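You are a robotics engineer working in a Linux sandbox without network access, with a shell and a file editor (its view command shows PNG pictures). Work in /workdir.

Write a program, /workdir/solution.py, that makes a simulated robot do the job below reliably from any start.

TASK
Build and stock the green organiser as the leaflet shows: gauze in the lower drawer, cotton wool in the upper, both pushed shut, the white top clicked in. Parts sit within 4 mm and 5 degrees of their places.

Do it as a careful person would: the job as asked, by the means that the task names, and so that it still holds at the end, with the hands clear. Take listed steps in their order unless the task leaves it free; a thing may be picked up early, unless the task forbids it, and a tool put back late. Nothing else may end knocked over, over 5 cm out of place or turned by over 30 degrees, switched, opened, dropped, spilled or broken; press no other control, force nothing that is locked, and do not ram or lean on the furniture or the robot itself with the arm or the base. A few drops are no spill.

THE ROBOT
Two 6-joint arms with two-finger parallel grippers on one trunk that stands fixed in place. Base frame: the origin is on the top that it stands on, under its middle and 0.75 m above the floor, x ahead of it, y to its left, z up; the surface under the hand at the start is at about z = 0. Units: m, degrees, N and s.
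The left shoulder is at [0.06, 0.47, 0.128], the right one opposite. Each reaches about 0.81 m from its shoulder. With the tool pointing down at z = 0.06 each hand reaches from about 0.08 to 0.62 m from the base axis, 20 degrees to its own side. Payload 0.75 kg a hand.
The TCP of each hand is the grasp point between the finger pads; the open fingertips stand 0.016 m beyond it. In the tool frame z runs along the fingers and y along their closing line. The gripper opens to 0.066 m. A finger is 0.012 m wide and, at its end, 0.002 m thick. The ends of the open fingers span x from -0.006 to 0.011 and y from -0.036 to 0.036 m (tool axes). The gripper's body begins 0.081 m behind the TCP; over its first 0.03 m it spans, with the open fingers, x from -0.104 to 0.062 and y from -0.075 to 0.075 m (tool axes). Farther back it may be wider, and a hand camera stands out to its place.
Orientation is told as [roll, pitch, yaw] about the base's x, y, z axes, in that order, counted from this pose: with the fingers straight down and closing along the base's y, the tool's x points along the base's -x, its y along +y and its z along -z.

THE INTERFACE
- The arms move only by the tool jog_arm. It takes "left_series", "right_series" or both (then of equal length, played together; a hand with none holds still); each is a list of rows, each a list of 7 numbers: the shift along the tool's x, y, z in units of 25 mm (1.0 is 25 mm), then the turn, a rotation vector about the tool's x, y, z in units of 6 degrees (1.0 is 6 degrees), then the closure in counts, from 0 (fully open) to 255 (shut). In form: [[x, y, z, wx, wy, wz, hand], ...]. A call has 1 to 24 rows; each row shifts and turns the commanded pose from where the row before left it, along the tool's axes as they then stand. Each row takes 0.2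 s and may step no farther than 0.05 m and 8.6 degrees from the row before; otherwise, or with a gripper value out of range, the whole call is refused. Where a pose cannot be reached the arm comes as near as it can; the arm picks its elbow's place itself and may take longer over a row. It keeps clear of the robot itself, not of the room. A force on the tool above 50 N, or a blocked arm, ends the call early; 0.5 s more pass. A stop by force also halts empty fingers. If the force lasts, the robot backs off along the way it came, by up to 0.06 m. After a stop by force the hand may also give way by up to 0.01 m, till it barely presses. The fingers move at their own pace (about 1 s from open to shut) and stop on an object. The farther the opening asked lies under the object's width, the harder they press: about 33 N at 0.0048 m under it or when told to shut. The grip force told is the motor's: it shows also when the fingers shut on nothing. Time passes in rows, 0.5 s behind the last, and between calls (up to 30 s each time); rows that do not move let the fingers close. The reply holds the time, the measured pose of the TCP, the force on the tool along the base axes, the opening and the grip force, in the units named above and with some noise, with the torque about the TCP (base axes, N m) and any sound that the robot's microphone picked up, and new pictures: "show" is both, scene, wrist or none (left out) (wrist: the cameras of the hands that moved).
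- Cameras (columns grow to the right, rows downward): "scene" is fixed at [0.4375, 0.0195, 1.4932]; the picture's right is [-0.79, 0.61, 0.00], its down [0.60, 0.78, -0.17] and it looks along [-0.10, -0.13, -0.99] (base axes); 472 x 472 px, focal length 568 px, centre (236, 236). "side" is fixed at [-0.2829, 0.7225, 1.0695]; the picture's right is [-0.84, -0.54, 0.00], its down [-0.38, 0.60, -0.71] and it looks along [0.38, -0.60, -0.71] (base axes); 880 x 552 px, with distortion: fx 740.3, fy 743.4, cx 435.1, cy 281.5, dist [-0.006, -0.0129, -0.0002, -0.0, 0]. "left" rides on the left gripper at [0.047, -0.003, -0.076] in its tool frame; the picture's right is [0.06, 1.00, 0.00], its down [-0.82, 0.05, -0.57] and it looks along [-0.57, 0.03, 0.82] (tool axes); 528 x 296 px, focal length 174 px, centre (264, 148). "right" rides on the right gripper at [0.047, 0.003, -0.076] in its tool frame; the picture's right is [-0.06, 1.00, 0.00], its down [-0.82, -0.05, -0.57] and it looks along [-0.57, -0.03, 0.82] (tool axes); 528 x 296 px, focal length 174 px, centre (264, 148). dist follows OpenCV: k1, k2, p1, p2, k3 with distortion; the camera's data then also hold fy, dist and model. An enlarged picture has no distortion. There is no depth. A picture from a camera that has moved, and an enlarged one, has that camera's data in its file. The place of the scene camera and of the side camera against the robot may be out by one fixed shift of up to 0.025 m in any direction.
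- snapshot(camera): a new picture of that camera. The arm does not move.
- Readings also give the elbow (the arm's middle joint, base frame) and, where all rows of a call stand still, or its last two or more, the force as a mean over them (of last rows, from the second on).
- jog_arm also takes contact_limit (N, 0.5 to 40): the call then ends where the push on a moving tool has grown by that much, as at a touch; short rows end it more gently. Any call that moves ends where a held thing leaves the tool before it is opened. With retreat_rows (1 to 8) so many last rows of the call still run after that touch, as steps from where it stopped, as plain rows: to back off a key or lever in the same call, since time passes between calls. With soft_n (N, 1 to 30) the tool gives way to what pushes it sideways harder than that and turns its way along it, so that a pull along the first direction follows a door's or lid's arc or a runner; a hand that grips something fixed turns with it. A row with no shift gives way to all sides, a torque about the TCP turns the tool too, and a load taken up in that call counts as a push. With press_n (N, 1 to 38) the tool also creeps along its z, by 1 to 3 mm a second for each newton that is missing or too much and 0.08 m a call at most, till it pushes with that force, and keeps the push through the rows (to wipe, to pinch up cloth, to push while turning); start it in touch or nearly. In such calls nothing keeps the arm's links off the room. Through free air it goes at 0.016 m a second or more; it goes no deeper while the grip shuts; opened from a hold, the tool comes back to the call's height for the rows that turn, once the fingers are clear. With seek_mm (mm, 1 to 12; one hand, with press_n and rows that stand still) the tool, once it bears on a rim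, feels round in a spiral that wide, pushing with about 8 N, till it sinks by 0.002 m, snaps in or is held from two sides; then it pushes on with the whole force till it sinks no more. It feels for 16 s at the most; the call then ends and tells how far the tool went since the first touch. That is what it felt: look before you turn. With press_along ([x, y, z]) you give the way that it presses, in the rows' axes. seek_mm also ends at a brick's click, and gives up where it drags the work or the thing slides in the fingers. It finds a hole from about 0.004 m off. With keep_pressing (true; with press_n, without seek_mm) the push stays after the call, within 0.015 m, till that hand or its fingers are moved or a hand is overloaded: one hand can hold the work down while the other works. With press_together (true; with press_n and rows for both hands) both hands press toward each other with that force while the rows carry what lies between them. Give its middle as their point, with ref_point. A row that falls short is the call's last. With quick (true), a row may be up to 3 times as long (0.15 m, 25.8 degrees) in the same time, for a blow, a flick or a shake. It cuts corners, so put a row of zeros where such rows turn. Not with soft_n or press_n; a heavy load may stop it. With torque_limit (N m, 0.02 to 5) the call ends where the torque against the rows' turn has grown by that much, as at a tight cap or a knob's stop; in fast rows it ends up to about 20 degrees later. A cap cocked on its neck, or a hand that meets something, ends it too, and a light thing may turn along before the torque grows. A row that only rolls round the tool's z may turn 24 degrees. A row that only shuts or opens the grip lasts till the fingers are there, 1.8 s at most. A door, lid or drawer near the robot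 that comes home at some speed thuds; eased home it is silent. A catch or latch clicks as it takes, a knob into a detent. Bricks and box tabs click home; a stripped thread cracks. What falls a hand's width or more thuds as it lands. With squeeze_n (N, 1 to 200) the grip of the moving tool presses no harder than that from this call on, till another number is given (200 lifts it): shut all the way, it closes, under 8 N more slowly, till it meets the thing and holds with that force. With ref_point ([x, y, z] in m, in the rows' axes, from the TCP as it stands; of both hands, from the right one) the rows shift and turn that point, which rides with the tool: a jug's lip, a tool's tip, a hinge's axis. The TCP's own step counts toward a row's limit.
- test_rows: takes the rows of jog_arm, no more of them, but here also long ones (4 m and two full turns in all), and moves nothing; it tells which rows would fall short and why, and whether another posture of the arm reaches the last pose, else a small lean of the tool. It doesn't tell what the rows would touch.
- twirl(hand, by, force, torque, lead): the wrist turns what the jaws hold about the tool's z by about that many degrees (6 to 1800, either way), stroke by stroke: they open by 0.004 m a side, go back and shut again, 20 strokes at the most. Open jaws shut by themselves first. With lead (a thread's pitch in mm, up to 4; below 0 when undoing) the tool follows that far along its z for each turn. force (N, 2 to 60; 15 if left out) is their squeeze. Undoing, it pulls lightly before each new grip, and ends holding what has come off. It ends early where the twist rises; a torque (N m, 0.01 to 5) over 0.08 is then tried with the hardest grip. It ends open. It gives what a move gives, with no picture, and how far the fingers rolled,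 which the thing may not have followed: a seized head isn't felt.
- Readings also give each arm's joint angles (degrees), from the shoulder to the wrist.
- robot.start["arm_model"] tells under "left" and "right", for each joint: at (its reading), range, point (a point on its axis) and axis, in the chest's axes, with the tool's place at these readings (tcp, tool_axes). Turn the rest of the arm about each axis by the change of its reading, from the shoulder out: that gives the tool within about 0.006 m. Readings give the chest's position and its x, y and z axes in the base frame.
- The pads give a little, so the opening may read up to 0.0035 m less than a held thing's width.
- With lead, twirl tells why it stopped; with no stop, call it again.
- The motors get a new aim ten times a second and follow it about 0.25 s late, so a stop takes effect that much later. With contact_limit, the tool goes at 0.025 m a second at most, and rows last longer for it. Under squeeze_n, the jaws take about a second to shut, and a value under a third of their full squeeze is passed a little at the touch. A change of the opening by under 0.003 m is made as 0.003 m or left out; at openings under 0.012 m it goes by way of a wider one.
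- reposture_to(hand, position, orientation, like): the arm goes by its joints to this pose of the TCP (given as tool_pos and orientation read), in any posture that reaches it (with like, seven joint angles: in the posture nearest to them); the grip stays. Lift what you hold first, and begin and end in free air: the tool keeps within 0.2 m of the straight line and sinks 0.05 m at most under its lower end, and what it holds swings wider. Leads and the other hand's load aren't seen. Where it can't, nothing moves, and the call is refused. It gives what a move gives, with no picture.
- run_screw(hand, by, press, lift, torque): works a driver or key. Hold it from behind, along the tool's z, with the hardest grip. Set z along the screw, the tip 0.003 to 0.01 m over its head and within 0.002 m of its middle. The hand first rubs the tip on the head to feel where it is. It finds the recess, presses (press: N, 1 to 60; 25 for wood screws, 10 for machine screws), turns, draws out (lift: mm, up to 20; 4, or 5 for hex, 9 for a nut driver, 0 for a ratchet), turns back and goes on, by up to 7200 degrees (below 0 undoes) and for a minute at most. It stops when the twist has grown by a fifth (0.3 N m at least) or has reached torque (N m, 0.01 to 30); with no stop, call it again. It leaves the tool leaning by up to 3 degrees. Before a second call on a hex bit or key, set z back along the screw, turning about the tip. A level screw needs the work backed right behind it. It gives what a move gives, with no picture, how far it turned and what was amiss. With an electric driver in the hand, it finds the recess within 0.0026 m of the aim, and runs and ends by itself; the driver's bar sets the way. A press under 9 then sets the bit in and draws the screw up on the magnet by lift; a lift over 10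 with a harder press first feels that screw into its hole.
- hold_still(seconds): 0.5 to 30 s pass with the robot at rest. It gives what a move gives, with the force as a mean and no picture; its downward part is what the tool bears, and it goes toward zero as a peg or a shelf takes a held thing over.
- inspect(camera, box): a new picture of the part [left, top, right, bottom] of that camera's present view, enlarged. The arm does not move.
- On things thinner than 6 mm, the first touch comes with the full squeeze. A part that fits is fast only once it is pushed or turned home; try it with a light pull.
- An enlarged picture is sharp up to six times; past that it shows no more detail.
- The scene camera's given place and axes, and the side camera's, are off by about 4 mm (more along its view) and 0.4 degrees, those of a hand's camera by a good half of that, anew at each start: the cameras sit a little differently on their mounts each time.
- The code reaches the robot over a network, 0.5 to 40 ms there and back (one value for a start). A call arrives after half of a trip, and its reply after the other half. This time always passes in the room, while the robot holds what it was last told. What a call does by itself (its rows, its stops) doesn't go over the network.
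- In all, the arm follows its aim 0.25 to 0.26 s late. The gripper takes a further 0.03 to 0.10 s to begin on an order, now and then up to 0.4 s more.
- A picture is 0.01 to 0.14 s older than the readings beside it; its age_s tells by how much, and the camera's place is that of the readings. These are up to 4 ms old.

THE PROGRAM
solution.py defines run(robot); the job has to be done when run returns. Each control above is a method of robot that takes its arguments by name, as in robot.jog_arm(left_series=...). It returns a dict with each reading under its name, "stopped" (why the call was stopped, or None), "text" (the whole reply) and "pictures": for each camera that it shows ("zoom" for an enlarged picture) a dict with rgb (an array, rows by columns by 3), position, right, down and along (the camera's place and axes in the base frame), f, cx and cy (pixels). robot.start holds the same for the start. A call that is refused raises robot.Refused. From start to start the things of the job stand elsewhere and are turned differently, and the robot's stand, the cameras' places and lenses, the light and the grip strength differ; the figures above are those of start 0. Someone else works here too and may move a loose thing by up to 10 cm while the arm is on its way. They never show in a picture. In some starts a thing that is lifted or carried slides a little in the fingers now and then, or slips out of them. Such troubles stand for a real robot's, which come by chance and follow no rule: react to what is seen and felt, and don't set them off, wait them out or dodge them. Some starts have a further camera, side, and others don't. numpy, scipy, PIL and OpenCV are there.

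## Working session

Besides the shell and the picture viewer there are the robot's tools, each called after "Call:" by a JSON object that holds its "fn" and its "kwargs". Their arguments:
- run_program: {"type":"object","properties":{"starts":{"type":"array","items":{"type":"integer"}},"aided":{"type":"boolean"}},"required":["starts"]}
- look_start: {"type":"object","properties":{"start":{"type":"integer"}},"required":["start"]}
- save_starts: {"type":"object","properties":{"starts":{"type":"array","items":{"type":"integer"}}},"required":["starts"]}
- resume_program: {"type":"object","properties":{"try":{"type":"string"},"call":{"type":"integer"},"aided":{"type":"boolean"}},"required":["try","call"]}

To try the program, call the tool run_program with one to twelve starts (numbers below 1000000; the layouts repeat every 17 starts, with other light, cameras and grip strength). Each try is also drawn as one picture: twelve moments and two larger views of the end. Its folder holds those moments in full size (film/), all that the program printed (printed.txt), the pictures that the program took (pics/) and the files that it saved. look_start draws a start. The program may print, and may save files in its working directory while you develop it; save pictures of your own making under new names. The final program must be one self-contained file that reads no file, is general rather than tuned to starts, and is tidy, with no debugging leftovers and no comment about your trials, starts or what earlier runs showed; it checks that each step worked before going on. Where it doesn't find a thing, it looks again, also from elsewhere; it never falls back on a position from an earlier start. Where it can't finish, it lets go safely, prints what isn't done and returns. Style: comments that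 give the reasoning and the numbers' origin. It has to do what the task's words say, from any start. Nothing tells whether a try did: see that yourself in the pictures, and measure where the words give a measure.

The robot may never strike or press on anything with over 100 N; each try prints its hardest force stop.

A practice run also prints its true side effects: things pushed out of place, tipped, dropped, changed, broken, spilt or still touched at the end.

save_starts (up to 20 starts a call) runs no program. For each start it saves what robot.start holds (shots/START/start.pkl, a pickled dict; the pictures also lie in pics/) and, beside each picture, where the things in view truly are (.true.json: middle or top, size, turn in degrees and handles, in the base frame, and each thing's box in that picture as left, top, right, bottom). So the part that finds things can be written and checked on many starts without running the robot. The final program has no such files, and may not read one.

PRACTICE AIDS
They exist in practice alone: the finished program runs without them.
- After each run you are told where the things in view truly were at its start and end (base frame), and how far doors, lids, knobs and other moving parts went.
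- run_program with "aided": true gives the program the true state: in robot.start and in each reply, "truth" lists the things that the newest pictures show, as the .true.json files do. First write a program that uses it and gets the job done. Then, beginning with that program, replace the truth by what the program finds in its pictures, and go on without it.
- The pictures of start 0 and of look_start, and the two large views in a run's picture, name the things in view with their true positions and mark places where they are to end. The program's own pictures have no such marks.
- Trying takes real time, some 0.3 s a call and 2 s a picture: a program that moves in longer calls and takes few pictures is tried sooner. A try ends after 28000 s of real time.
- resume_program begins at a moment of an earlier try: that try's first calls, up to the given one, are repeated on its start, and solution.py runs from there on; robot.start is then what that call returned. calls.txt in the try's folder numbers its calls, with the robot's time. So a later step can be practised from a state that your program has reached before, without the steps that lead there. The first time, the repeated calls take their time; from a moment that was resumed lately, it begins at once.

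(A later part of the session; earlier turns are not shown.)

```bash
cd /workdir && cat src/h_bench.py src/i_watch.py src/z_main.py
```

```text
# --------------------------------------------------------------------------------------
# The robot, its cameras and what it knows of the bench
# --------------------------------------------------------------------------------------

class Bench:
    def __init__(self, robot):
        self.robot = robot
        self.random = np.random.default_rng(0)
        self.arms = [Arm(self, "left"), Arm(self, "right")]
        self.lenses = {name: View(robot.start["pictures"][name]) for name in ("scene", "left", "right")}
        self.things, self.fixtures, self.boards = [], [], []
        self.unseen = [Body(ANYWHERE, pose())]   # space in which things may stand that are not yet found
        self.lost = []            # the things whose place is not known
        self.sounds = ""          # what the microphone has picked up
        self.shell, self.table, self.workplace = Thing("shell", SHELL, pose(), 1.08), 0.0, pose()
        self.shell_origin = None  # its pose when it was first found

    @property
    def loose(self):
        return [thing for thing in self.things if not self.in_shell(thing)]

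    @property
    def around_shell(self):
        return self.fixtures[1:] + self.boards + self.loose

    def in_shell(self, thing):
        """Is it the shell, or does it sit in the shell and go wherever that goes?"""
        points = apply(inverse(self.shell.pose) @ thing.pose, thing.solids.wire)
        return not self.holds(thing) and (np.abs(points[:, :2]) < self.shell.solids.high[:2] - 10 * MM).all(1).any()

    def holds(self, thing):
        return any(arm.hand.load is thing for arm in self.arms)

    def free_arm(self, point):
        return min(self.arms, key=lambda arm: (bool(arm.hand.load), norm(arm.chain.shoulder - point)))

    def lose(self, thing):
        if thing in self.things and not self.holds(thing):
            self.things.remove(thing)
            self.lost.append(thing)

    def move_shell(self, T):
        motion = T @ inverse(self.shell.pose)
        for thing in list(filter(self.in_shell, self.things + self.lost)):
            thing.pose = motion @ thing.pose
        self.shell.haunts = [T]

    def call(self, control, **arguments):
        reply = getattr(self.robot, control)(**arguments)
        self.sounds += str(reply.get("heard", ""))
        for arm in self.arms:
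            arm.take_readings(reply)
        return reply

    def furnish(self, workplace, leaflet):
        self.workplace = workplace
        self.fixtures = [Body(TABLE, shift(z=self.table)), Body(MAST, pose(), 5 * MM), leaflet]
        self.fixtures += [Body(PEDESTAL, pose(arm.chain.shoulder)) for arm in self.arms]
        self.fixtures += [Body(solids, workplace, leaflet.berth) for solids in FURNITURE]

    def bodies(self, but=None):
        missed = [self.shell] if self.shell in self.lost else []   # as a rule it has only been nudged
        return [body for body in self.fixtures + self.boards + self.unseen + self.things + missed if body is not but]

    def screens(self, eye=None):
        """What may hide things from an arm's camera, or else from the scene camera."""
        arms = [arm.bodies(berth=3 * MM) for arm in self.arms if arm is not eye]
        own = [Body(fingers(round(eye.hand.opening / MM)), eye.tool, 1 * MM + eye.berth / 5)] if eye else []
        return self.things + [Body(body.solids, body.pose) for body in self.fixtures[1:]] + sum(arms, own)

    def look(self, eye, points=None, margin=0.0):
        """A view from an arm's camera or the scene camera, enlarged to show the points with a margin."""
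        name = eye.name if eye else "scene"
        lens = self.lenses[name].but(camera=eye.tool @ eye.mount) if eye else self.lenses[name]
        low, high = np.zeros(2), lens.size
        if points is not None:
            spread = np.concatenate([points + margin * way for way in np.vstack([np.eye(3), -np.eye(3)])])
            pixels = lens.pixels(spread).clip(0, lens.size)
            span = lens.size * max(1 / 6, *(np.ptp(pixels, axis=0) / lens.size))   # sharp up to six times
            low = ((pixels.min(0) + pixels.max(0) - span) / 2).clip(0, lens.size - span)
            high = low + span
        picture = self.robot.inspect(camera=name, box=[round(float(v)) for v in (*low, *high)])["pictures"]["zoom"]
        if eye:
            eye.read_tool = given_camera(picture) @ inverse(eye.given_mount)   # finer than the readings
        return View(picture, eye.tool @ eye.mount if eye else lens.camera, self.screens(eye))


def adjust(bench, sightings):
    """Finds the joints' offsets, the cameras' mounts and the shell's pose and size that explain all
    sightings of the shell, each given as (arm, joint readings, camera, fit). Returns their misfits."""
    shell = bench.shell

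    def unknowns(x):
        return (shell.pose @ level(*x[:4]), shell.scale * (1 + x[4]),
                {arm: (v[:6], arm.given_mount @ small(v[6:])) for arm, v in zip(bench.arms, x[5:].reshape(2, 12))})

    # Beyond the fit's own doubt, the arms' bending is left unexplained, most of it up and down.
    weights = [inverse(np.linalg.cholesky((fit.covariance + doubt((0.5, 0.5, 1.2), 0.12))[:6, :6])) for *_, fit in sightings]
    # How far each unknown may be out: the shell's place, turn and size; then for each arm its joints and its camera's mount.
    spread = np.r_[0.05, 0.05, 0.05, 0.2, 0.03, np.tile(np.repeat([2 * DEG, 2 * DEG, 3 * MM, 0.4 * DEG], 3), 2)]

    def residuals(x):
        T, scale, arms = unknowns(x)
        rows = []
        for (arm, readings, camera, fit), weight in zip(sightings, weights):
            offsets, mount = arms[arm]
            seen = scaled(inverse(camera) @ fit.pose, scale / fit.scale)   # one picture cannot tell size from distance
            rows.append(weight @ numbers(inverse(arm.chain.tool(readings + offsets) @ mount @ seen) @ T))
        return np.concatenate(rows + [x / spread])

    result = least_squares(residuals, np.zeros(len(spread)), x_scale=spread, loss="soft_l1", f_scale=3.0)
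    T, scale, arms = unknowns(result.x)
    shell.resize(T, scale)
    bench.table = T[2, 3]
    for arm, (offsets, mount) in arms.items():
        arm.offsets, arm.mount = offsets, mount
    return np.abs(result.fun[:6 * len(sightings)]).reshape(-1, 6).max(1)


def calibrate(bench):
    """Each arm looks at the shell from postures that differ as much as they can."""
    shell, sightings = bench.shell, []
    for arm in bench.arms:
        postures = arm.viewpoints(shell.centre, (0.2, 0.32), (0, 42), 1500)
        postures = postures[arm.is_free(postures, bench.bodies())]
        chosen = sorted(postures, key=lambda q: sweep(q, arm.joints))[:1]
        while len(chosen) < min(7, len(postures)):
            chosen.append(max(postures, key=lambda q: min(norm((q - c) / postures.std(0)) for c in chosen)))
        arm.other.give_way(arm.bodies([arm.joints, *chosen], berth=6 * MM))
        while chosen:
            chosen.sort(key=lambda q: -sweep(q, arm.joints))
            with suppress(Setback):
                arm.travel(chosen.pop())
                known = sum(sighting[0] is arm for sighting in sightings)
                view = bench.look(arm, shell.corners, 10 * MM if known > 1 else 40 * MM)
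                fit = locate(view, shell, doubt(20, 5), 60, shell.yawed(5, 5), (0.92, 0.96, 1, 1.04, 1.08))
                if fit.match > 0.45:
                    sightings.append((arm, arm.joints - arm.offsets, view.camera, fit))
                    adjust(bench, sightings)
    if sightings:
        sightings = list(itertools.compress(sightings, adjust(bench, sightings) < 8))
    if any(sum(sighting[0] is arm for sighting in sightings) < 5 for arm in bench.arms):
        raise Setback("too few views of the shell agree")
    adjust(bench, sightings)
    for arm in bench.arms:
        arm.berth = 0.0


# --------------------------------------------------------------------------------------
# Looking closely
# --------------------------------------------------------------------------------------

def vantage(arm, things, points, gauge, slants, screens, reserved=()):
    """Brings an arm's camera to where the things' edges tell most about the places of the points."""
    lens, obstacles = arm.bench.lenses[arm.name], arm.bench.bodies() + list(reserved)
    postures = [arm.joints]
    for distances, angles in (((0.19, 0.3), slants), ((0.22, 0.42), slants), ((0.2, 0.42), (10, 70))):
        if len(postures) < 30:
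            more = arm.viewpoints(points.mean(0), distances, angles, 1500)[:250]
            postures += list(more[arm.is_free(more, obstacles, Hand())][:50])

    def cost(q):
        tool = arm.chain.tool(q)
        view = lens.but(camera=tool @ arm.mount, screens=[*screens, *things, Body(fingers(66), tool, 3 * MM)])
        variance = 0.0
        for thing in things:
            seen = view.without(thing).edges(thing.shape, thing.pose, thing.scale)
            weight, motion = edge_motion(view, thing.shape, thing.pose, thing.scale, *seen)
            covariance = inverse((motion.T * weight) @ motion * 4 + inverse(doubt(5, 3, 0.003)))[:6, :6]
            for point in points:
                rates = gauge.T @ adjoint(pose(-point) @ thing.pose)[:3]
                variance += np.trace(rates @ covariance @ rates.T)
        return math.log(variance) / 2 + 0.3 * arm.strain(q) + 0.4 * math.sqrt(sweep(q, arm.joints))

    postures = sorted(postures, key=cost)[:10]
    if not reserved:
        arm.other.give_way(arm.bodies(postures[0], Hand(), 10 * MM))
    arm.travel_to_any(postures, reserved)
    arm.set_opening(FULL_OPENING)


def tell_ends(arm, view, drawer):
    """A drawer's ends differ only by the knob, which may hide behind the far one. In doubt, that end is looked at."""
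    for tries_left in (2, 1, 0):
        fits = (locate(view, drawer.placed(drawer.pose @ T), doubt(1, 0.5)) for T in HALF_TURNS)
        other, best = sorted(fits, key=lambda fit: fit.evidence)
        drawer.pose = best.pose
        if best.evidence > other.evidence + 10 or not tries_left:
            return
        before_knob = (drawer.pose @ drawer.at(0, -250, 150))[:3, 3]
        postures = arm.viewpoints(drawer.centre, (0.2, 0.34), (10, 60), 1500)
        with suppress(Setback):
            arm.travel_to_any(sorted(postures, key=lambda q: norm((arm.chain.tool(q) @ arm.mount)[:3, 3] - before_knob)))
        view = arm.bench.look(arm, drawer.corners, 25 * MM)
        drawer.pose = locate(view, drawer, doubt(3, 1), 30).pose


def examine(bench, thing, T):
    """Tells whether a lost thing is at about that pose, and if so notes it exactly, tilt included."""
    shell, guess = bench.shell, thing.placed(T)
    arm, inside = bench.free_arm(guess.centre), bench.in_shell(guess) and shell in bench.things
    try:
        vantage(arm, [guess], guess.corners, np.eye(3), (15, 45), bench.things + bench.fixtures)
    except Setback:
        return False
    view = bench.look(arm, guess.corners, 25 * MM)
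    if inside:
        relative = inverse(shell.pose) @ T
        bench.move_shell(locate(view, shell, doubt(3, 0.6), 30).pose)
        guess.pose = shell.pose @ relative
    covariance = doubt((10, 10, 5), (0.3, 0.3, 6) if thing is shell else (5, 5, 6), about=thing.solids.middle)
    either_way = thing.shape is DRAWER and not inside
    guesses = [guess.placed(guess.pose @ turned) for turned in HALF_TURNS[:1 + either_way]]
    fit = likeliest(locate(view, guess, covariance, 50, guess.yawed(6, 6), (0.96, 1, 1.04)) for guess in guesses)
    if inside:   # there few of its edges show, so the expected pose gets the benefit of the doubt
        near = locate(view, guess, doubt(2, 1, about=thing.solids.middle))
        fit = fit if fit.beats(near) or near.match < 0.4 else near
    guess.pose, in_full_view = fit.pose, thing.shape in LIKENESS and not inside
    if fit.match < 0.4 or fit.support < 25 or in_full_view and fit.weakest_match(thing.shape) < 0.47:
        return False
    if either_way:
        tell_ends(arm, view, guess)
    if thing is shell:
        bench.move_shell(guess.pose)
    thing.pose = guess.pose
    bench.lost.remove(thing)
    bench.things.append(thing)
    return True


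class Watch:
    """Measures a thing against the shell while an arm puts it in. The other arm's camera sees both from
    the side. Poses are kept as the working arm has them; what the two arms differ by is found as well."""

    def __init__(self, job, place, postures, points, gauge):
        """The view is chosen for the thing at `place` and the arm in the first of its postures."""
        arm, thing = job.arm, job.thing
        self.bench, self.arm, self.thing, self.play = job.bench, arm, thing, job.play
        self.site, self.error = pose(apply(place, points).mean(0)), np.eye(4)
        self.faint = False        # whether few of the thing's edges are expected to show
        vantage(arm.other, [thing.placed(place), self.bench.shell], apply(place, points), gauge, job.slants,
                self.bench.bodies(but=thing) + arm.bodies(postures[0]), arm.bodies([arm.joints, *postures], arm.hand, 15 * MM))

    def doubts(self, body):
        """How far off a body is as a rule, how far if it has been pushed or has slid, and variants for that case."""
        arm = self.arm
        if body is self.bench.shell:
            return doubt((3, 3, 2), (0.4, 0.4, 1.2))[:6, :6], doubt((20, 20, 0), (0, 0, 5))[:6, :6], body.yawed(9, 3)
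        if body is not arm.hand.load:
            usual, jump = (doubt(*spread, about=body.solids.middle)[:6, :6] for spread in self.play)
            return usual, jump, body.yawed(10, 5)
        carry = adjoint(inverse(arm.hand.grip))   # between the pads it can slide and swivel, but hardly anything else
        usual, jump = (carry @ doubt(*spread)[:6, :6] @ carry.T
                       for spread in (((3, 1, 3), (2, 3, 1.5)), ((10, 0, 10), (2, 15, 0))))
        return usual, jump, swivelled(body.pose, arm.tool[:3, 3], arm.tool[:3, 1], range(-55, 56, 5))

    def attempt(self, body, views, spread, *search):
        """Returns a body's fit, the steps that it calls for (of the shell, the thing and the error) and their covariance."""
        rates = np.vstack([np.eye(7, 6) @ np.hstack([
            adjoint(inverse(body.pose) @ self.bench.shell.pose) * (body not in self.bench.loose),
            np.eye(6) * (body is self.thing),
            -adjoint(inverse(body.pose) @ self.site) * by_other_arm]) for by_other_arm in (1, 0)])
        # The models' sizes are good to 0.2 mm, but the outline of glass is vague.
        growth = 0.02 if body.shape is BOTTLE else 0.2 * MM / norm(body.solids.high - body.solids.low)
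        expected = rates @ spread @ rates.T + np.kron(np.eye(2), doubt(0.2, 0.1, growth, body.solids.middle))
        fit, part = triangulate(views, body, expected, *search)
        gain = spread @ rates[part].T @ inverse(expected[part, part])
        return fit, (gain @ fit.drift).reshape(3, 6), spread - gain @ (expected[part, part] - fit.covariance) @ gain.T

    def is_credible(self, body, fit):
        if body is self.bench.shell:   # it is large and shows plenty of edges
            return fit.evidence > 45 and fit.weakest_match(SHELL) > 0.5
        return fit.is_sound or self.faint and fit.evidence > 5

    def measure(self, shell_only=False):
        bench, arm, thing, shell = self.bench, self.arm, self.thing, self.bench.shell
        spread = block_diag(self.doubts(shell)[0], self.doubts(thing)[0], doubt(3, 0.8)[:6, :6])
        for body in [shell] if shell_only else [shell, thing]:
            views = [bench.look(eye, body.corners, 25 * MM) for eye in (arm.other, arm)]
            views[0].camera = self.error @ views[0].camera
            _, jump, variants = self.doubts(body)
            wider = spread + block_diag(jump * (body is shell), jump * (body is thing), 0 * jump)
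            fit, steps, spread = self.attempt(body, views, spread)
            if fit.match < 0.7 and fit.evidence < 200:
                far = self.attempt(body, views, wider, 60, variants, (0.95, 1, 1.05))
                if far[0].is_sound and far[0].beats(fit):
                    fit, steps, spread = far
            if not self.is_credible(body, fit):
                bench.lose(body)
                raise Setback(f"the {body.name} is not where it should be")
            bench.move_shell(shell.pose @ small(steps[0]))
            thing.pose = thing.pose @ small(steps[1])
            self.error = self.site @ small(steps[2]) @ inverse(self.site) @ self.error
        if arm.hand.load and not shell_only:
            arm.hand.grip = inverse(arm.tool) @ thing.pose


# --------------------------------------------------------------------------------------
# The whole job
# --------------------------------------------------------------------------------------

def list_jobs(bench):
    """Finds all parts and returns the leaflet's steps, in its order."""
    shell = bench.shell
    kit = (("dividers' board", RACK), ("drawer", DRAWER), ("drawer", DRAWER), ("gauze", GAUZE), ("cotton wool", COTTON),
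           ("top", TOP), ("bottle", BOTTLE))
    rack, *drawers, gauze, cotton, top, bottle = bench.lost = [Thing(name, shape, pose(), shell.scale) for name, shape in kit]
    roll_call(bench)
    if bench.lost:
        raise Setback("not found: " + ", ".join(thing.name for thing in bench.lost))
    # The drawers are alike. The one that stands nearer to the slots goes first, so that it is out of the way.
    lower, upper = sorted(drawers, key=lambda drawer: norm(drawer.centre - (shell.pose @ shell.at(BAY_X, -160))[:3, 3]))
    lower.name, upper.name = "lower drawer", "upper drawer"
    return [*(DividerJob(bench, thing, divider) for thing, divider in zip(unpack(bench, rack), DIVIDERS)),
            DrawerJob(bench, lower), StockJob(bench, gauze), DrawerJob(bench, upper, RAIL), StockJob(bench, cotton, RAIL),
            BottleJob(bench, bottle), TopJob(bench, top)]


def run(robot):
    bench, jobs = Bench(robot), []
    try:
        get_bearings(bench)
        jobs = list_jobs(bench)
        while jobs:
            jobs[0].do()
            jobs.pop(0)
        print("The organiser is built and stocked.")
    except (Setback, robot.Refused) as setback:
        print(f"Stopped, {setback}. Not done: {', '.join(job.thing.name for job in jobs) or 'all steps'}.")
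    with suppress(Setback, robot.Refused):
        for arm in bench.arms:
            if arm.hand.load:
                let_go(arm)
        clear_view(bench)
```

```bash
cd /workdir && cat src/k_survey.py && cat an67.py && cat ed.py && cat mk.sh
```

```text
# --------------------------------------------------------------------------------------
# Finding things
# --------------------------------------------------------------------------------------

NEARBY = grid((-6 * MM, 6 * MM), (-6 * MM, 6 * MM), 2 * MM)


class Overview:
    """A whole picture, as maps that speak for (above 0) or against an edge or a colour.
    They say nothing where a known body hides the given height."""

    PAD = 300

    def __init__(self, view, height):
        self.view, self.colours = view, colour_maps(view)
        cells = np.dstack(np.meshgrid(*(np.arange(1.5, side, 4) for side in view.size)))
        self.clear = cv2.resize(view.shows(view.at_height(cells, height), 0).astype(np.float32), tuple(view.size))
        edges = (edge_maps(view, 1.6) / 0.4).clip(0, 1)   # so that a pale thing's edges count as much as any
        maps = (np.dstack([edges, *self.colours.values()]) - 0.5) * self.clear[..., None]
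        self.maps = np.pad(np.moveaxis(maps, -1, 0).copy(), [(0, 0)] + [(self.PAD, self.PAD)] * 2)
        self.wide = view.but(centre=view.centre + self.PAD, size=view.size + 2 * self.PAD, screens=[])

    def slide(self, thing, T, shifts):
        """The thing's best likeness (-1 to 1) at any of the shifts from a pose, and the pose that has it."""
        def some(index, count):
            return index[::len(index) // count + 1]

        def agreement(pixels, channels):
            cells = pixels.round().astype(int) @ strides + channels * self.maps[0].size
            return self.maps.take(slides[:, None] + cells, mode="clip").sum(1) / max(len(cells), 1)

        shape, wide = thing.shape, self.wide
        middle, strides = thing.placed(T).centre, (1, wide.size[0])
        slides = (wide.pixels(middle + shifts) - wide.pixels(middle)).round().astype(int) @ strides
        index, pixels, normals = wide.edges(shape, T, thing.scale)
        sharp = some(np.flatnonzero(shape.weight[index] > 0.5), 150)
        colours = [agreement(some(spots, 60), 8 + list(self.colours).index(name))
                   for name, spots in wide.skin(shape, T, thing.scale)] or [0]
        likeness = agreement(pixels[sharp], direction_of(normals[sharp])) + (np.mean(colours, 0) + np.min(colours, 0)) / 2
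        return likeness.max(), pose(shifts[likeness.argmax()]) @ T

    def best(self, thing, poses, shifts):
        return max((self.slide(thing, T, shifts) for T in poses), key=lambda item: item[0])

    def spot(self, thing, table):
        """The likeliest few poses of a thing that rests anywhere on the table, with their likeness."""
        view, shape = self.view, thing.shape
        height = view.camera[2, 3] - table
        size = round(norm(shape.high - shape.low) * view.f / height)
        hint = np.min([ndimage.maximum_filter(ndimage.uniform_filter(self.colours[name] * self.clear, 5), size // 2)
                       for name in set(shape.colours) & set(self.colours)], axis=0)
        places = grid(*WORK_AREA, 6 * MM) + (table + BOARD * MM / 2) * EZ
        places = places[view.but(screens=[]).shows(places)]
        places = places[sample(hint, view.pixels(places + shape.middle[2] * EZ)) > 0.4]
        patches = places[:, :2] // (height / 5) @ (1, 100)   # within a patch the shape looks much the same
        found = []
        for patch, rest in itertools.product(np.unique(patches), RESTS[shape]):
            anchor = places[patches == patch].mean(0)
            # With so many steps to a half turn, no corner is missed by over 7 mm.
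            count = math.ceil(np.ptp(apply(rest, shape.corners)[:, :2], axis=0).max() / (9 * MM))
            poses = (level(*anchor, k * math.pi / count) @ scaled(rest, thing.scale) for k in range(2 * count))
            found += [self.slide(thing, T, places[patches == patch] - anchor) for T in poses]
        chosen = []
        for _, T in sorted(found, key=lambda item: -item[0]):
            if len(chosen) < 10 and all(np.abs(thing.placed(T).corners - other.corners).max() > 40 * MM for other in chosen):
                chosen.append(thing.placed(T))
        return sorted((self.best(thing, other.yawed(4, 2), NEARBY) for other in chosen), key=lambda item: -item[0])[:3]


def find_workplace(bench, view, berth):
    """Finds the leaflet, which stands ahead and to the right, and then the mat and the shelf on its two sides."""
    def find(thing, ahead, aside, turns):
        around = grid((-ahead, ahead), (-aside, aside), 4 * MM)
        thing.pose = Overview(view, bench.table).best(thing, thing.yawed(turns, 1), around)[1]
        thing.pose = locate(view, thing, doubt((12, 12, 1), (0.2, 0.2, 2), about=thing.solids.middle), 12, thing.yawed(4, 1)).pose
        view.screens.append(Body(thing.solids, thing.pose))
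        return thing

    # The leaflet stands about 0.36 m along the shelf and 0.18 m out from it.
    leaflet = find(Thing("leaflet", LEAFLET, shift(0.55, -0.25, bench.table), 1.0, berth), 0.2, 0.2, 18)
    bench.furnish(find(Thing("workplace", WORKPLACE, leaflet.pose @ shift(-0.363, -0.183), 1.0), 0.02, 0.044, 4).pose, leaflet)


def sight_shell(bench):
    """Takes the shell to be where the scene camera sees it, which may be 25 mm out."""
    clear_view(bench)
    bench.things = []
    shell = bench.shell
    for _, T in Overview(bench.look(None), bench.table).spot(shell, bench.table):
        view = bench.look(None, shell.placed(T).corners, 30 * MM)
        fit = likeliest(locate(view, Thing(shell.name, SHELL, T, scale), doubt((10, 10, 1), (0.3, 0.3, 3), 0.02), 20)
                        for scale in np.arange(0.96, 1.21, 0.03))
        if fit.match > 0.5:
            shell.resize(fit.pose, fit.scale)
            return bench.things.append(shell)
    raise Setback("the shell is not in sight")


def get_bearings(bench):
    """Finds the shell and the furniture, and by how much the arms and all cameras are out."""
    shell, lens = bench.shell, bench.lenses["scene"]
    find_workplace(bench, bench.look(None), 10 * MM)
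    for _ in range(4):
        try:
            sight_shell(bench)
            before = lens.pixels(shell.corners)
            calibrate(bench)
            clear_view(bench)
        except Setback as setback:
            print(setback)
            continue
        view = bench.look(None, shell.corners, 40 * MM)
        seen = shell.placed(locate(view, shell, doubt(15, 0.6), 60, depths=(0.98, 1, 1.02)).pose)
        if np.abs(lens.pixels(seen.corners) - before).max() < 2:   # else it has been moved meanwhile
            lens.camera, bench.shell_origin = pose(shell.centre - seen.centre) @ lens.camera, shell.pose
            return find_workplace(bench, bench.look(None).but(screens=sum((arm.bodies() for arm in bench.arms), [shell])), 5 * MM)
    raise Setback("the arms and cameras could not be calibrated on the shell")


def clear_view(bench):
    """Swings each arm to where it hides the least of the table from the scene camera."""
    places = grid((0.15, 0.65), (-0.6, 0.45), 30 * MM)
    for arm in bench.arms:
        def cost(q):
            return 0.02 * sweep(q, arm.joints) - bench.lenses["scene"].but(screens=arm.bodies(q)).shows(places).mean()

        arm.travel_to_any(sorted([arm.joints, *arm.stations(500)], key=cost))


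def outlooks(bench):
    """Whole pictures of the table: from the scene camera, then from the hands at one place after another."""
    clear_view(bench)
    yield bench.look(None)
    for target in ((0.45, -0.48), (0.45, 0.3), (0.55, -0.1), (0.22, -0.35), (0.2, 0.2), (0.2, -0.05)):
        target = np.array([*target, bench.table])
        arm = bench.free_arm(target)
        postures = sorted(arm.viewpoints(target, (0.3, 0.42), (0, 50)), key=lambda q: -arm.chain.tool(q)[2, 3])
        with suppress(Setback):
            arm.travel_to_any(postures)
            arm.set_opening(FULL_OPENING)
            yield bench.look(arm)


def search(bench):
    """Looks for the lost things. What looks like one from afar is examined from near by."""
    bench.unseen = [Body(ANYWHERE, pose())]
    for strictness in (1.0, 0.6, 0.4):
        for view in outlooks(bench):
            for thing in list(bench.lost):
                # Others may lie in the shell or on the rack, but the shell must not be taken for a drawer.
                overview = Overview(view, bench.table + (1 if thing.shape is DRAWER else 14) * MM)
                for likeness, T in overview.spot(thing, bench.table):
                    if likeness > strictness * LIKENESS.get(thing.shape, 0.55) and examine(bench, thing, T):
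                        view.screens.append(thing)
                        break
            if not bench.lost:
                return


def roll_call(bench):
    """Sees whether all things are still where they were, and finds those that are not."""
    bench.call("hold_still", seconds=1.0)   # fingers that have lost a thing take that long to shut
    view = bench.look(None)
    for thing in (bench.shell, *bench.loose):
        if thing in bench.things and thing.shape in LIKENESS and not bench.holds(thing):
            overview = Overview(view.without(thing), thing.centre[2])
            shown = overview.view.shows(apply(thing.pose, thing.shape.skin * thing.scale)).mean()
            if shown > 0.5 and overview.slide(thing, thing.pose, NEARBY)[0] < 0.6 * shown * LIKENESS[thing.shape]:
                thing.haunts = [thing.pose]
                bench.lose(thing)
    try:
        for thing in list(bench.lost):
            any(examine(bench, thing, T) for T in thing.haunts if norm((thing.placed(T).centre - thing.centre)[:2]) < 0.1)
        if bench.lost:
            search(bench)
    finally:
        bench.unseen = []


def unpack(bench, rack):
    """Replaces the rack by its dividers, and notes the boards, which low fingers and drawers must keep off."""
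    view = bench.look(None)
    places = grid(*WORK_AREA, 4 * MM) + (bench.table + BOARD * MM / 2) * EZ
    wood = sample(ndimage.minimum_filter(colour_maps(view)["wood"], 3), view.pixels(places)) > 0.8
    places = places[wood & view.shows(places) & (rack.solids.distance(apply(inverse(rack.pose), places)) > 20 * MM)]
    places = places[np.linalg.norm(places - np.median(places, axis=0), axis=1) < 0.25]
    pegs = [box((-d.length / 2, d.length / 2), (-8, 8), (0, 12.5)) + (*d.racked, BOARD) for d in DIVIDERS]
    bench.boards = [Body(Solids([rack.solids.corner_sets[0], *np.multiply(pegs, MM * rack.scale)]), rack.pose)]
    if len(places) > 100:
        outline = cv2.boxPoints(cv2.minAreaRect(places[:, :2].astype(np.float32)))
        bench.boards.append(Body(Solids([prism(outline, (0, BOARD * MM * rack.scale))]), shift(z=bench.table)))
    dividers = [Thing(d.name, d.shape, rack.pose @ rack.at(*d.racked, BOARD), rack.scale) for d in DIVIDERS]
    bench.things = [thing for thing in bench.things if thing is not rack] + dividers
    return dividers
"""replay Watch.measure on stored pictures: an67.py state picsrun arm n1 n2 ... (4 pictures per measure)"""
from an37 import *
import json,os
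from PIL import Image
b=load(sys.argv[1]); S.save_state=lambda b:None; os.makedirs('/workdir/runs/999_start0',exist_ok=True); os.chdir('/workdir/runs/999_start0')
def pic(n):
    f=f'/workdir/runs/{sys.argv[2]}/pics/{n:03d}_zoom'; return dict(json.load(open(f+'.json')),rgb=np.array(Image.open(f+'.png').convert('RGB')))
arm=[a for a in b.arms if a.hand.load][0]; thing=arm.hand.load; Q=[]
class R:
    def inspect(s,**k): return dict(pictures=dict(zoom=Q.pop(0)))
b.robot=R()
j=S.DrawerJob(b,thing,S.RAIL if 'upper' in thing.name else S.FLOOR)
w=object.__new__(S.Watch); w.bench,w.arm,w.thing,w.play,w.error,w.faint=b,arm,thing,j.play,np.eye(4),False
for i,n in enumerate(map(int,sys.argv[3:])):
    Q[:]=[pic(n+k) for k in range(4)]
    for a,p in zip((arm.other,arm),Q): a.read_tool=S.given_camera(p)@S.inverse(a.given_mount)
    arm.other.hand.opening=.066; thing.pose=arm.tool@arm.hand.grip
    if not i:
        v=S.View(Q[0],arm.other.tool@arm.other.mount,b.screens(arm.other)); b.move_shell(S._locate(v,b.shell,S.doubt((15,15,1),(.2,.2,4)),60,b.shell.yawed(9,3)).pose)
        w.site=S.pose(S.apply(b.shell.pose@j.place(7,0),j.leading_points()).mean(0))
    try: w.measure()
    except S.Setback as e: print(e)
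def sub(f,a,b,n=1):
    s=open(f).read();assert a in s,(f,a);open(f,'w').write(s.replace(a,b,n))
def cut(f,a,b,new):
    s=open(f).read();i=s.index(a);k=s.index(b,i) if b else len(s);open(f,'w').write(s[:i]+new+s[k:])
import glob
A,B,C,D,E,F,G,H,I=(glob.glob(f'/workdir/src/{c}_*.py')[0] for c in 'abcdefghi');M='/workdir/src/m_jobs.py';T='/workdir/dev_tail.py'
K='/workdir/src/k_survey.py';N='/workdir/src/n_parts.py';Z='/workdir/src/z_main.py'
#!/bin/bash
cd /workdir; 
cat src/[a-z]_*.py dev_truth.py dev_tail.py ${1:-e.py} > solution.py; python3 -c "import solution"
```

```bash
cd /workdir && cat src/d_vision.py
```

```text
# --------------------------------------------------------------------------------------
# Pictures, and fitting a shape's edges to them
# --------------------------------------------------------------------------------------

class View:
    """A picture with its camera. `camera` is the pose of (right, down, along) in the frame
    in which things are to be measured; `screens` are the bodies that may hide things."""

    def __init__(self, picture, camera=None, screens=()):
        self.rgb = np.asarray(picture["rgb"], np.float32)
        self.f = float(picture["f"])
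        self.centre = np.array([picture["cx"], picture["cy"]], float) - 0.5   # to pixel indices
        self.size = np.array(self.rgb.shape[1::-1])
        self.camera = given_camera(picture) if camera is None else camera
        self.screens = list(screens)
        self.smooth = cv2.GaussianBlur(self.rgb, (0, 0), 0.6)

    def pixels(self, points):
        local = apply(inverse(self.camera), points)
        depth = local[..., 2:]
        return np.where(depth > 0.01, local[..., :2] / np.maximum(depth, 0.01) * self.f + self.centre, -1e4)

    def rays(self, pixels):
        flat = (np.asarray(pixels, float) - self.centre) / self.f
        return np.concatenate([flat, np.ones_like(flat[..., :1])], -1) @ self.camera[:3, :3].T

    def at_height(self, pixels, z):
        rays = self.rays(pixels)
        return self.camera[:3, 3] + rays * (z - self.camera[2, 3]) / rays[..., 2:]

    def shows(self, points, border=3):
        pixels = self.pixels(points)
        shown = ((pixels >= border) & (pixels < self.size - 1 - border)).all(-1)
        for body in self.screens:
            back = inverse(body.pose)
            shown[shown] = ~body.solids.cut(apply(back, self.camera[:3, 3]), apply(back, points[shown]), body.berth)
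        return shown

    def but(self, **changes):
        other = copy.copy(self)
        other.__dict__.update(changes)
        return other

    def shrunk(self, factor):
        rgb = cv2.resize(self.rgb, None, fx=1 / factor, fy=1 / factor, interpolation=cv2.INTER_AREA)
        return self.but(rgb=rgb, smooth=cv2.GaussianBlur(rgb, (0, 0), 0.6), size=np.array(rgb.shape[1::-1]),
                        f=self.f / factor, centre=(self.centre + 0.5) / factor - 0.5)

    def without(self, *bodies):
        return self.but(screens=[body for body in self.screens if body not in bodies])

    def edges(self, shape, T, scale):
        """The shape's edge points in view: their indices, pixels and normals in the picture."""
        index = shape.edges_seen(apply(inverse(T), self.camera[:3, 3]) / scale)
        index = index[self.shows(apply(T, shape.points[index] * scale))]
        points = apply(T, shape.points[index] * scale)
        pixels = self.pixels(points)
        tangents = self.pixels(points + MM * shape.along[index] @ T[:3, :3].T) - pixels
        return index, pixels, unit(tangents)[:, ::-1] * (1, -1)

    def skin(self, shape, T, scale):
        """Each of the shape's colours that is in view, with the pixels at which it should show."""
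        index = shape.skin_seen(apply(inverse(T), self.camera[:3, 3]) / scale)
        index = index[self.shows(apply(T, shape.skin[index] * scale))]
        pixels, colours = self.pixels(apply(T, shape.skin[index] * scale)), shape.colours[index]
        return [(name, pixels[colours == name]) for name in np.unique(colours) if name != "any"]


def given_camera(picture):
    u, _, vt = np.linalg.svd(np.array([picture["right"], picture["down"], picture["along"]], float).T)
    return pose(picture["position"], u @ vt)


def sample(image, pixels):
    """The image between its pixels, at an array of (column, row)."""
    flat = pixels.reshape(-1, 2).astype(np.float32)
    padded = np.resize(flat, (-(-len(flat) // 1000), 1000, 2))   # remap limits a map's sides
    values = cv2.remap(image, padded, None, cv2.INTER_LINEAR, borderMode=cv2.BORDER_REPLICATE)
    return values.reshape(-1, *image.shape[2:])[:len(flat)].reshape(*pixels.shape[:-1], *image.shape[2:])


def colour_maps(view):
    """How well each pixel fits each colour that the models name, from 0 to 1."""
    def ramp(values, no, yes):
        return np.clip((values - no) / (yes - no), 0, 1)

    log = np.log(view.smooth + 5)
    light = log.mean(-1)
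    tint = log - light[..., None]
    chroma = np.abs(tint).max(-1)
    cast = np.median(tint[chroma <= max(0.15, np.percentile(chroma, 20))], axis=0)   # most of the room is grey
    red, green, blue = np.moveaxis(tint - cast, -1, 0)
    green, warm, light = green - (red + blue) / 2, red - blue, light - np.percentile(light, 97)
    grey, blue = ramp(green, 0.14, 0.07) * ramp(abs(warm - 0.03), 0.3, 0.14), ramp(warm + green.clip(0), -0.2, -0.45)
    white, bright = grey * ramp(light, -1.15, -0.75), grey * ramp(light, -0.45, -0.2)
    return {"green": ramp(green, 0.08, 0.17), "knob": ramp(green, 0.06, 0.15), "white": white, "bright": bright,
            "pale": (white + bright) / 2, "black": ramp(light, -0.6, -1.0), "wood": ramp(warm, 0.15, 0.33),
            "brown": ramp(warm, 0.05, 0.2) * ramp(light, -0.6, -0.95),
            "label": np.maximum(white, blue) * ndimage.maximum_filter(ndimage.uniform_filter(blue, 4), 31)}


def edge_motion(view, shape, T, scale, index, pixels, normals):
    """The edge points' weights, and how each moves across its edge with the shape's shift, turn and growth."""
    local = shape.points[index] * scale
    points = apply(T, local)
    eye_frame = apply(inverse(view.camera), points)
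    pull = np.c_[normals, -(normals * eye_frame[:, :2]).sum(1) / eye_frame[:, 2]] * view.f / eye_frame[:, 2:]
    pull = pull @ view.camera[:3, :3].T @ T[:3, :3]
    # Points that crowd together in the picture tell no more than a few would.
    apart = np.linalg.norm(view.pixels(points + 3 * MM * shape.along[index] @ T[:3, :3].T) - pixels, axis=1)
    return shape.weight[index] * np.minimum(apart / 4, 1), np.c_[pull, np.cross(local, pull), (local * pull).sum(1)]


def edge_offers(view, shape, T, scale, reach):
    """Across each visible edge point of the shape, the picture's strongest edges within `reach` px:
    their offsets (px) and merits (0 to 1), followed by what edge_motion gives."""
    index, pixels, normals = view.edges(shape, T, scale)
    if len(index) < 3:
        return None
    offsets = np.arange(-reach - 1, reach + 1.01, 0.5)
    lengthwise = normals[:, None, None, ::-1] * (-1, 1) * np.array([-2, -1, 0, 1, 2])[:, None]
    spots = pixels[:, None, None] + normals[:, None, None] * offsets[:, None, None] + lengthwise
    profile = sample(view.smooth, spots).mean(2)
    slope = profile[:, 2:] - profile[:, :-2]
    shade = slope.mean(-1)
    strength = np.sqrt(shade ** 2 + 2 * ((slope - shade[..., None]) ** 2).sum(-1))
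    before, here, after = strength[:, :-2], strength[:, 1:-1], strength[:, 2:]
    place = offsets[2:-2] + 0.25 * (after - before) / np.maximum(2 * here - before - after, 1e-6)
    contrast = here / (profile[:, 2:-2].mean(-1) + 20)
    merit = np.where((here >= before) & (here > after), contrast ** 2 / (contrast ** 2 + 0.03 ** 2), 0)
    merit *= np.sqrt(here / (here.max(1, keepdims=True) + 1e-6))

    points = apply(T, shape.points[index] * scale)
    lighter = ((view.pixels(points + MM * shape.lighter[index] @ T[:3, :3].T) - pixels) * normals).sum(1)
    merit *= np.where(shade[:, 1:-1] * np.sign(lighter)[:, None] < -0.7 * here, 0.35, 1)
    best = np.argsort(-merit, axis=1)[:, :4]
    return (np.take_along_axis(place, best, 1), np.take_along_axis(merit, best, 1),
            *edge_motion(view, shape, T, scale, index, pixels, normals))


def doubt(shifts, turns, growth=1e-6, about=(0, 0, 0)):
    """Covariance of a pose and scale: shifts in mm, turns in degrees about a point of the shape."""
    spread = np.diag(np.r_[np.broadcast_to(shifts, 3) * MM, np.broadcast_to(turns, 3) * DEG, growth])
    spread[:3, 3:6] = np.cross(about, spread[3:6, 3:6]).T
    return spread @ spread.T


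CHANCE = 0.3             # the share of a shape's edges that a wrong pose finds in a busy picture


@dataclass
class Fit:
    pose: np.ndarray
    scale: float
    match: float = 0.0            # share of the expected edges that a picture shows; of several, the worst
    support: float = 0.0          # weighted number of edge points found, likewise
    covariance: np.ndarray = None
    evidence: float = -np.inf     # support beyond what chance gives, less a price for straying from the belief
    drift: np.ndarray = None      # shift, turn and growth from the belief, for one view after another
    view: View = None             # the first of the views

    @property
    def is_sound(self):
        return self.match > 0.42 and self.support > 12

    def beats(self, other):
        return self.evidence > 1.2 * other.evidence + 5

    def weakest_match(self, shape):
        """The match in the direction where it is worst. If a long thing has been shifted
        lengthwise, its sides still match, but its ends do not."""
        offers = self.view and edge_offers(self.view, shape, self.pose, self.scale, 3)
        if not offers:
            return 0.0
        place, merit, weight, _ = offers
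        normals = self.view.edges(shape, self.pose, self.scale)[2]
        met = (merit * np.exp(-0.5 * (place / 1.5) ** 2)).max(1)
        return eigh((normals.T * weight * met) @ normals + np.eye(2), (normals.T * weight) @ normals + 2 * np.eye(2))[0][0]


def likeliest(fits):
    return max(fits, key=lambda fit: fit.evidence)


def drift_to(thing, T):
    return np.r_[numbers(inverse(thing.pose) @ T), 0]


def fit_edges(views, thing, covariance, drift, reach=6, seeds=24):
    """Refines a thing's drift, believed to be none with that covariance, till its edges meet the pictures'.

    Thin walls give double edges and so false minima; several seeds are annealed side by side.
    """
    fit = failure = Fit(thing.pose, thing.scale, covariance=covariance, drift=0 * drift)
    random = np.random.default_rng(0)
    # Neighbouring points err alike, so their pull is reckoned as that of points 1.5 px in doubt.
    stiffness = inverse(covariance) * 1.5 ** 2
    for span, count in ((reach, seeds), (max(3, reach / 2), seeds // 2 + 1), (2, 1)):
        offers = [edge_offers(view, thing.shape, thing.pose @ small(d), thing.scale * (1 + d[6]), span)
                  for view, d in zip(views, drift.reshape(-1, 7))]
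        if None in offers:
            return failure
        places, merits, weights, motions = zip(*offers)
        place, merit, weight, motion = *map(np.concatenate, (places, merits, weights)), block_diag(*motions)
        seed_spread = inverse((motion.T * weight) @ motion / weight.sum() * 16 / span ** 2 + stiffness / 2)
        steps = random.standard_normal((count, len(drift))) @ np.linalg.cholesky((seed_spread + seed_spread.T) / 2).T
        steps[0] = 0
        for blur in np.geomspace(span / 2.5, 0.6, 8):
            miss = place - (steps @ motion.T)[..., None]
            share = merit * np.exp(-0.5 * np.minimum((miss / blur) ** 2, 60))
            met = share.max(-1)
            share *= (weight / (share.sum(-1) + 0.15))[..., None]
            normal = (motion.T * share.sum(-1)[:, None]) @ motion + stiffness
            pull = (share * miss).sum(-1) @ motion - (drift + steps) @ stiffness
            steps += np.linalg.solve(normal, pull[..., None])[..., 0]
        evidence = (met - CHANCE) @ weight - 0.3 * np.einsum("si,ij,sj->s", drift + steps, stiffness, drift + steps)
        best = np.argmax(evidence)
        drift = np.ravel([[*numbers(small(d) @ small(step)), d[6] + step[6]]
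                          for d, step in zip(drift.reshape(-1, 7), steps[best].reshape(-1, 7))])
        supports = block_diag(*weights) @ met[best]
        fit = Fit(thing.pose @ small(drift), thing.scale * (1 + drift[6]), min(supports / list(map(sum, weights))), min(supports),
                  inverse(normal[best]) * 1.5 ** 2, evidence[best], drift, views[0])
    return fit


def edge_maps(view, blur):
    """How near each pixel lies to an edge of each of eight directions, less the clutter there."""
    log = np.log(view.smooth + 20)   # makes edges equally strong in dim and in bright light
    dx, dy = (cv2.Sobel(log, cv2.CV_32F, *order, scale=1 / 8) for order in ((1, 0), (0, 1)))
    xx, yy, xy = ((a * b).mean(-1) for a, b in ((dx, dx), (dy, dy), (dx, dy)))
    angle = 0.5 * np.arctan2(2 * xy, xx - yy)
    merit = (xx + yy) / (xx + yy + 0.04 ** 2)
    maps = np.dstack([cv2.GaussianBlur(merit * np.cos(angle - k * math.pi / 8) ** 16, (0, 0), blur) for k in range(8)])
    return (maps - 0.7 * maps.mean(-1, keepdims=True)) * max(blur, 1)


def direction_of(normals):
    return np.round(np.arctan2(normals[..., 1], normals[..., 0]) * 8 / math.pi).astype(int) % 8


def search_edges(view, shape, variants, scale, reach, depths, keep=4):
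    """Poses that are worth refining: the outline of each variant of the pose, at several
    relative distances, is slid over the picture by up to `reach` px."""
    pad = reach + 60
    maps = np.pad(edge_maps(view, 1.6), ((pad, pad), (pad, pad), (0, 0)))
    steps = np.arange(-reach, reach + 1, 2)
    slides = ((steps[:, None] * maps.shape[1] + steps) * 8).ravel()
    typical = variants[len(variants) // 2]
    index = view.edges(shape, typical, scale)[0]
    index = index[shape.weight[index] > 0.5]
    if len(index) < 8:
        return []
    index = index[np.linspace(0, len(index) - 1, min(len(index), 400)).astype(int)]
    middle, eye = apply(typical, shape.points[index].mean(0) * scale), view.camera[:3, 3]
    found = []
    for variant, depth in itertools.product(variants, depths):
        T = pose((middle - eye) * (depth - 1)) @ variant
        points = apply(T, shape.points[index] * scale)
        pixels = view.pixels(points)
        tangents = view.pixels(points + MM * shape.along[index] @ T[:3, :3].T) - pixels
        columns, rows = (np.clip(pixels.round(), -59, view.size + 58).astype(int) + pad).T
        cells = (rows * maps.shape[1] + columns) * 8 + direction_of(tangents[:, ::-1] * (1, -1))
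        score = maps.ravel()[slides[:, None] + cells].mean(1).reshape(len(steps), -1)
        score *= 1 - 0.15 * np.add.outer(steps ** 2, steps ** 2) / reach ** 2   # along a straight edge, all slides do alike
        peaks = np.argwhere((score == ndimage.maximum_filter(score, 3)) & (score >= 0.85 * score.max()))
        found += [(score[r, c], T, np.array([steps[c], steps[r]])) for r, c in peaks]
    chosen = []
    for _, T, slide in sorted(found, key=lambda item: -item[0]):
        if len(chosen) < keep and all(norm(slide - other) > 4 for _, other in chosen):
            chosen.append((T, slide))
    poses = []
    for T, slide in chosen:
        old, new = unit(view.rays([view.pixels(middle), view.pixels(middle) + slide]))
        poses.append(pose(eye, rot(np.cross(old, new))) @ pose(-eye) @ T)
    return poses


def locate(view, thing, covariance, reach=0, variants=None, depths=(1,)):
    """Fits a thing near where it is believed to be; with `reach` (px) its outline is searched for first."""
    view = view.without(thing)
    stray = thing.shape.roughness * view.f / norm(thing.centre - view.camera[:3, 3])
    if stray > 1:
        view, reach = view.shrunk(stray), round(reach / stray)
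    starts = [thing.pose]
    if reach:
        starts += search_edges(view, thing.shape, variants or [thing.pose], thing.scale, reach, depths)
    best = likeliest(fit_edges([view], thing, covariance, drift_to(thing, start)) for start in starts)
    return fit_edges([view], thing, covariance, best.drift, 4)


def triangulate(views, thing, covariance, *search):
    """Fits a thing to each of two views and to both at once. Returns the best fit and the part of the drift that it tells."""
    halves, both = (slice(7), slice(7, 14)), [view.without(thing) for view in views]
    singles = [locate(view, thing, covariance[half, half], *search) for view, half in zip(views, halves)]
    joint = [fit_edges(both, thing, covariance, np.concatenate([fit.drift for fit in singles]), 4)]
    if joint[0].match < 0.65:
        # One view alone is easily wrong about the distance.
        for (view, half, fit), farther in itertools.product(zip(views, halves, singles), (-0.04, -0.02, 0, 0.02, 0.04)):
            drift = drift_to(thing, pose(farther * (thing.centre - view.camera[:3, 3])) @ fit.pose)
            drifts = covariance[:, half] @ np.linalg.solve(covariance[half, half], drift)
            joint.append(fit_edges(both, thing, covariance, drifts, seeds=12))
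    fits = [*zip(singles, halves), *zip(joint, itertools.repeat(slice(14)))]
    return max(fits, key=lambda item: (item[0].is_sound, item[0].evidence))
```

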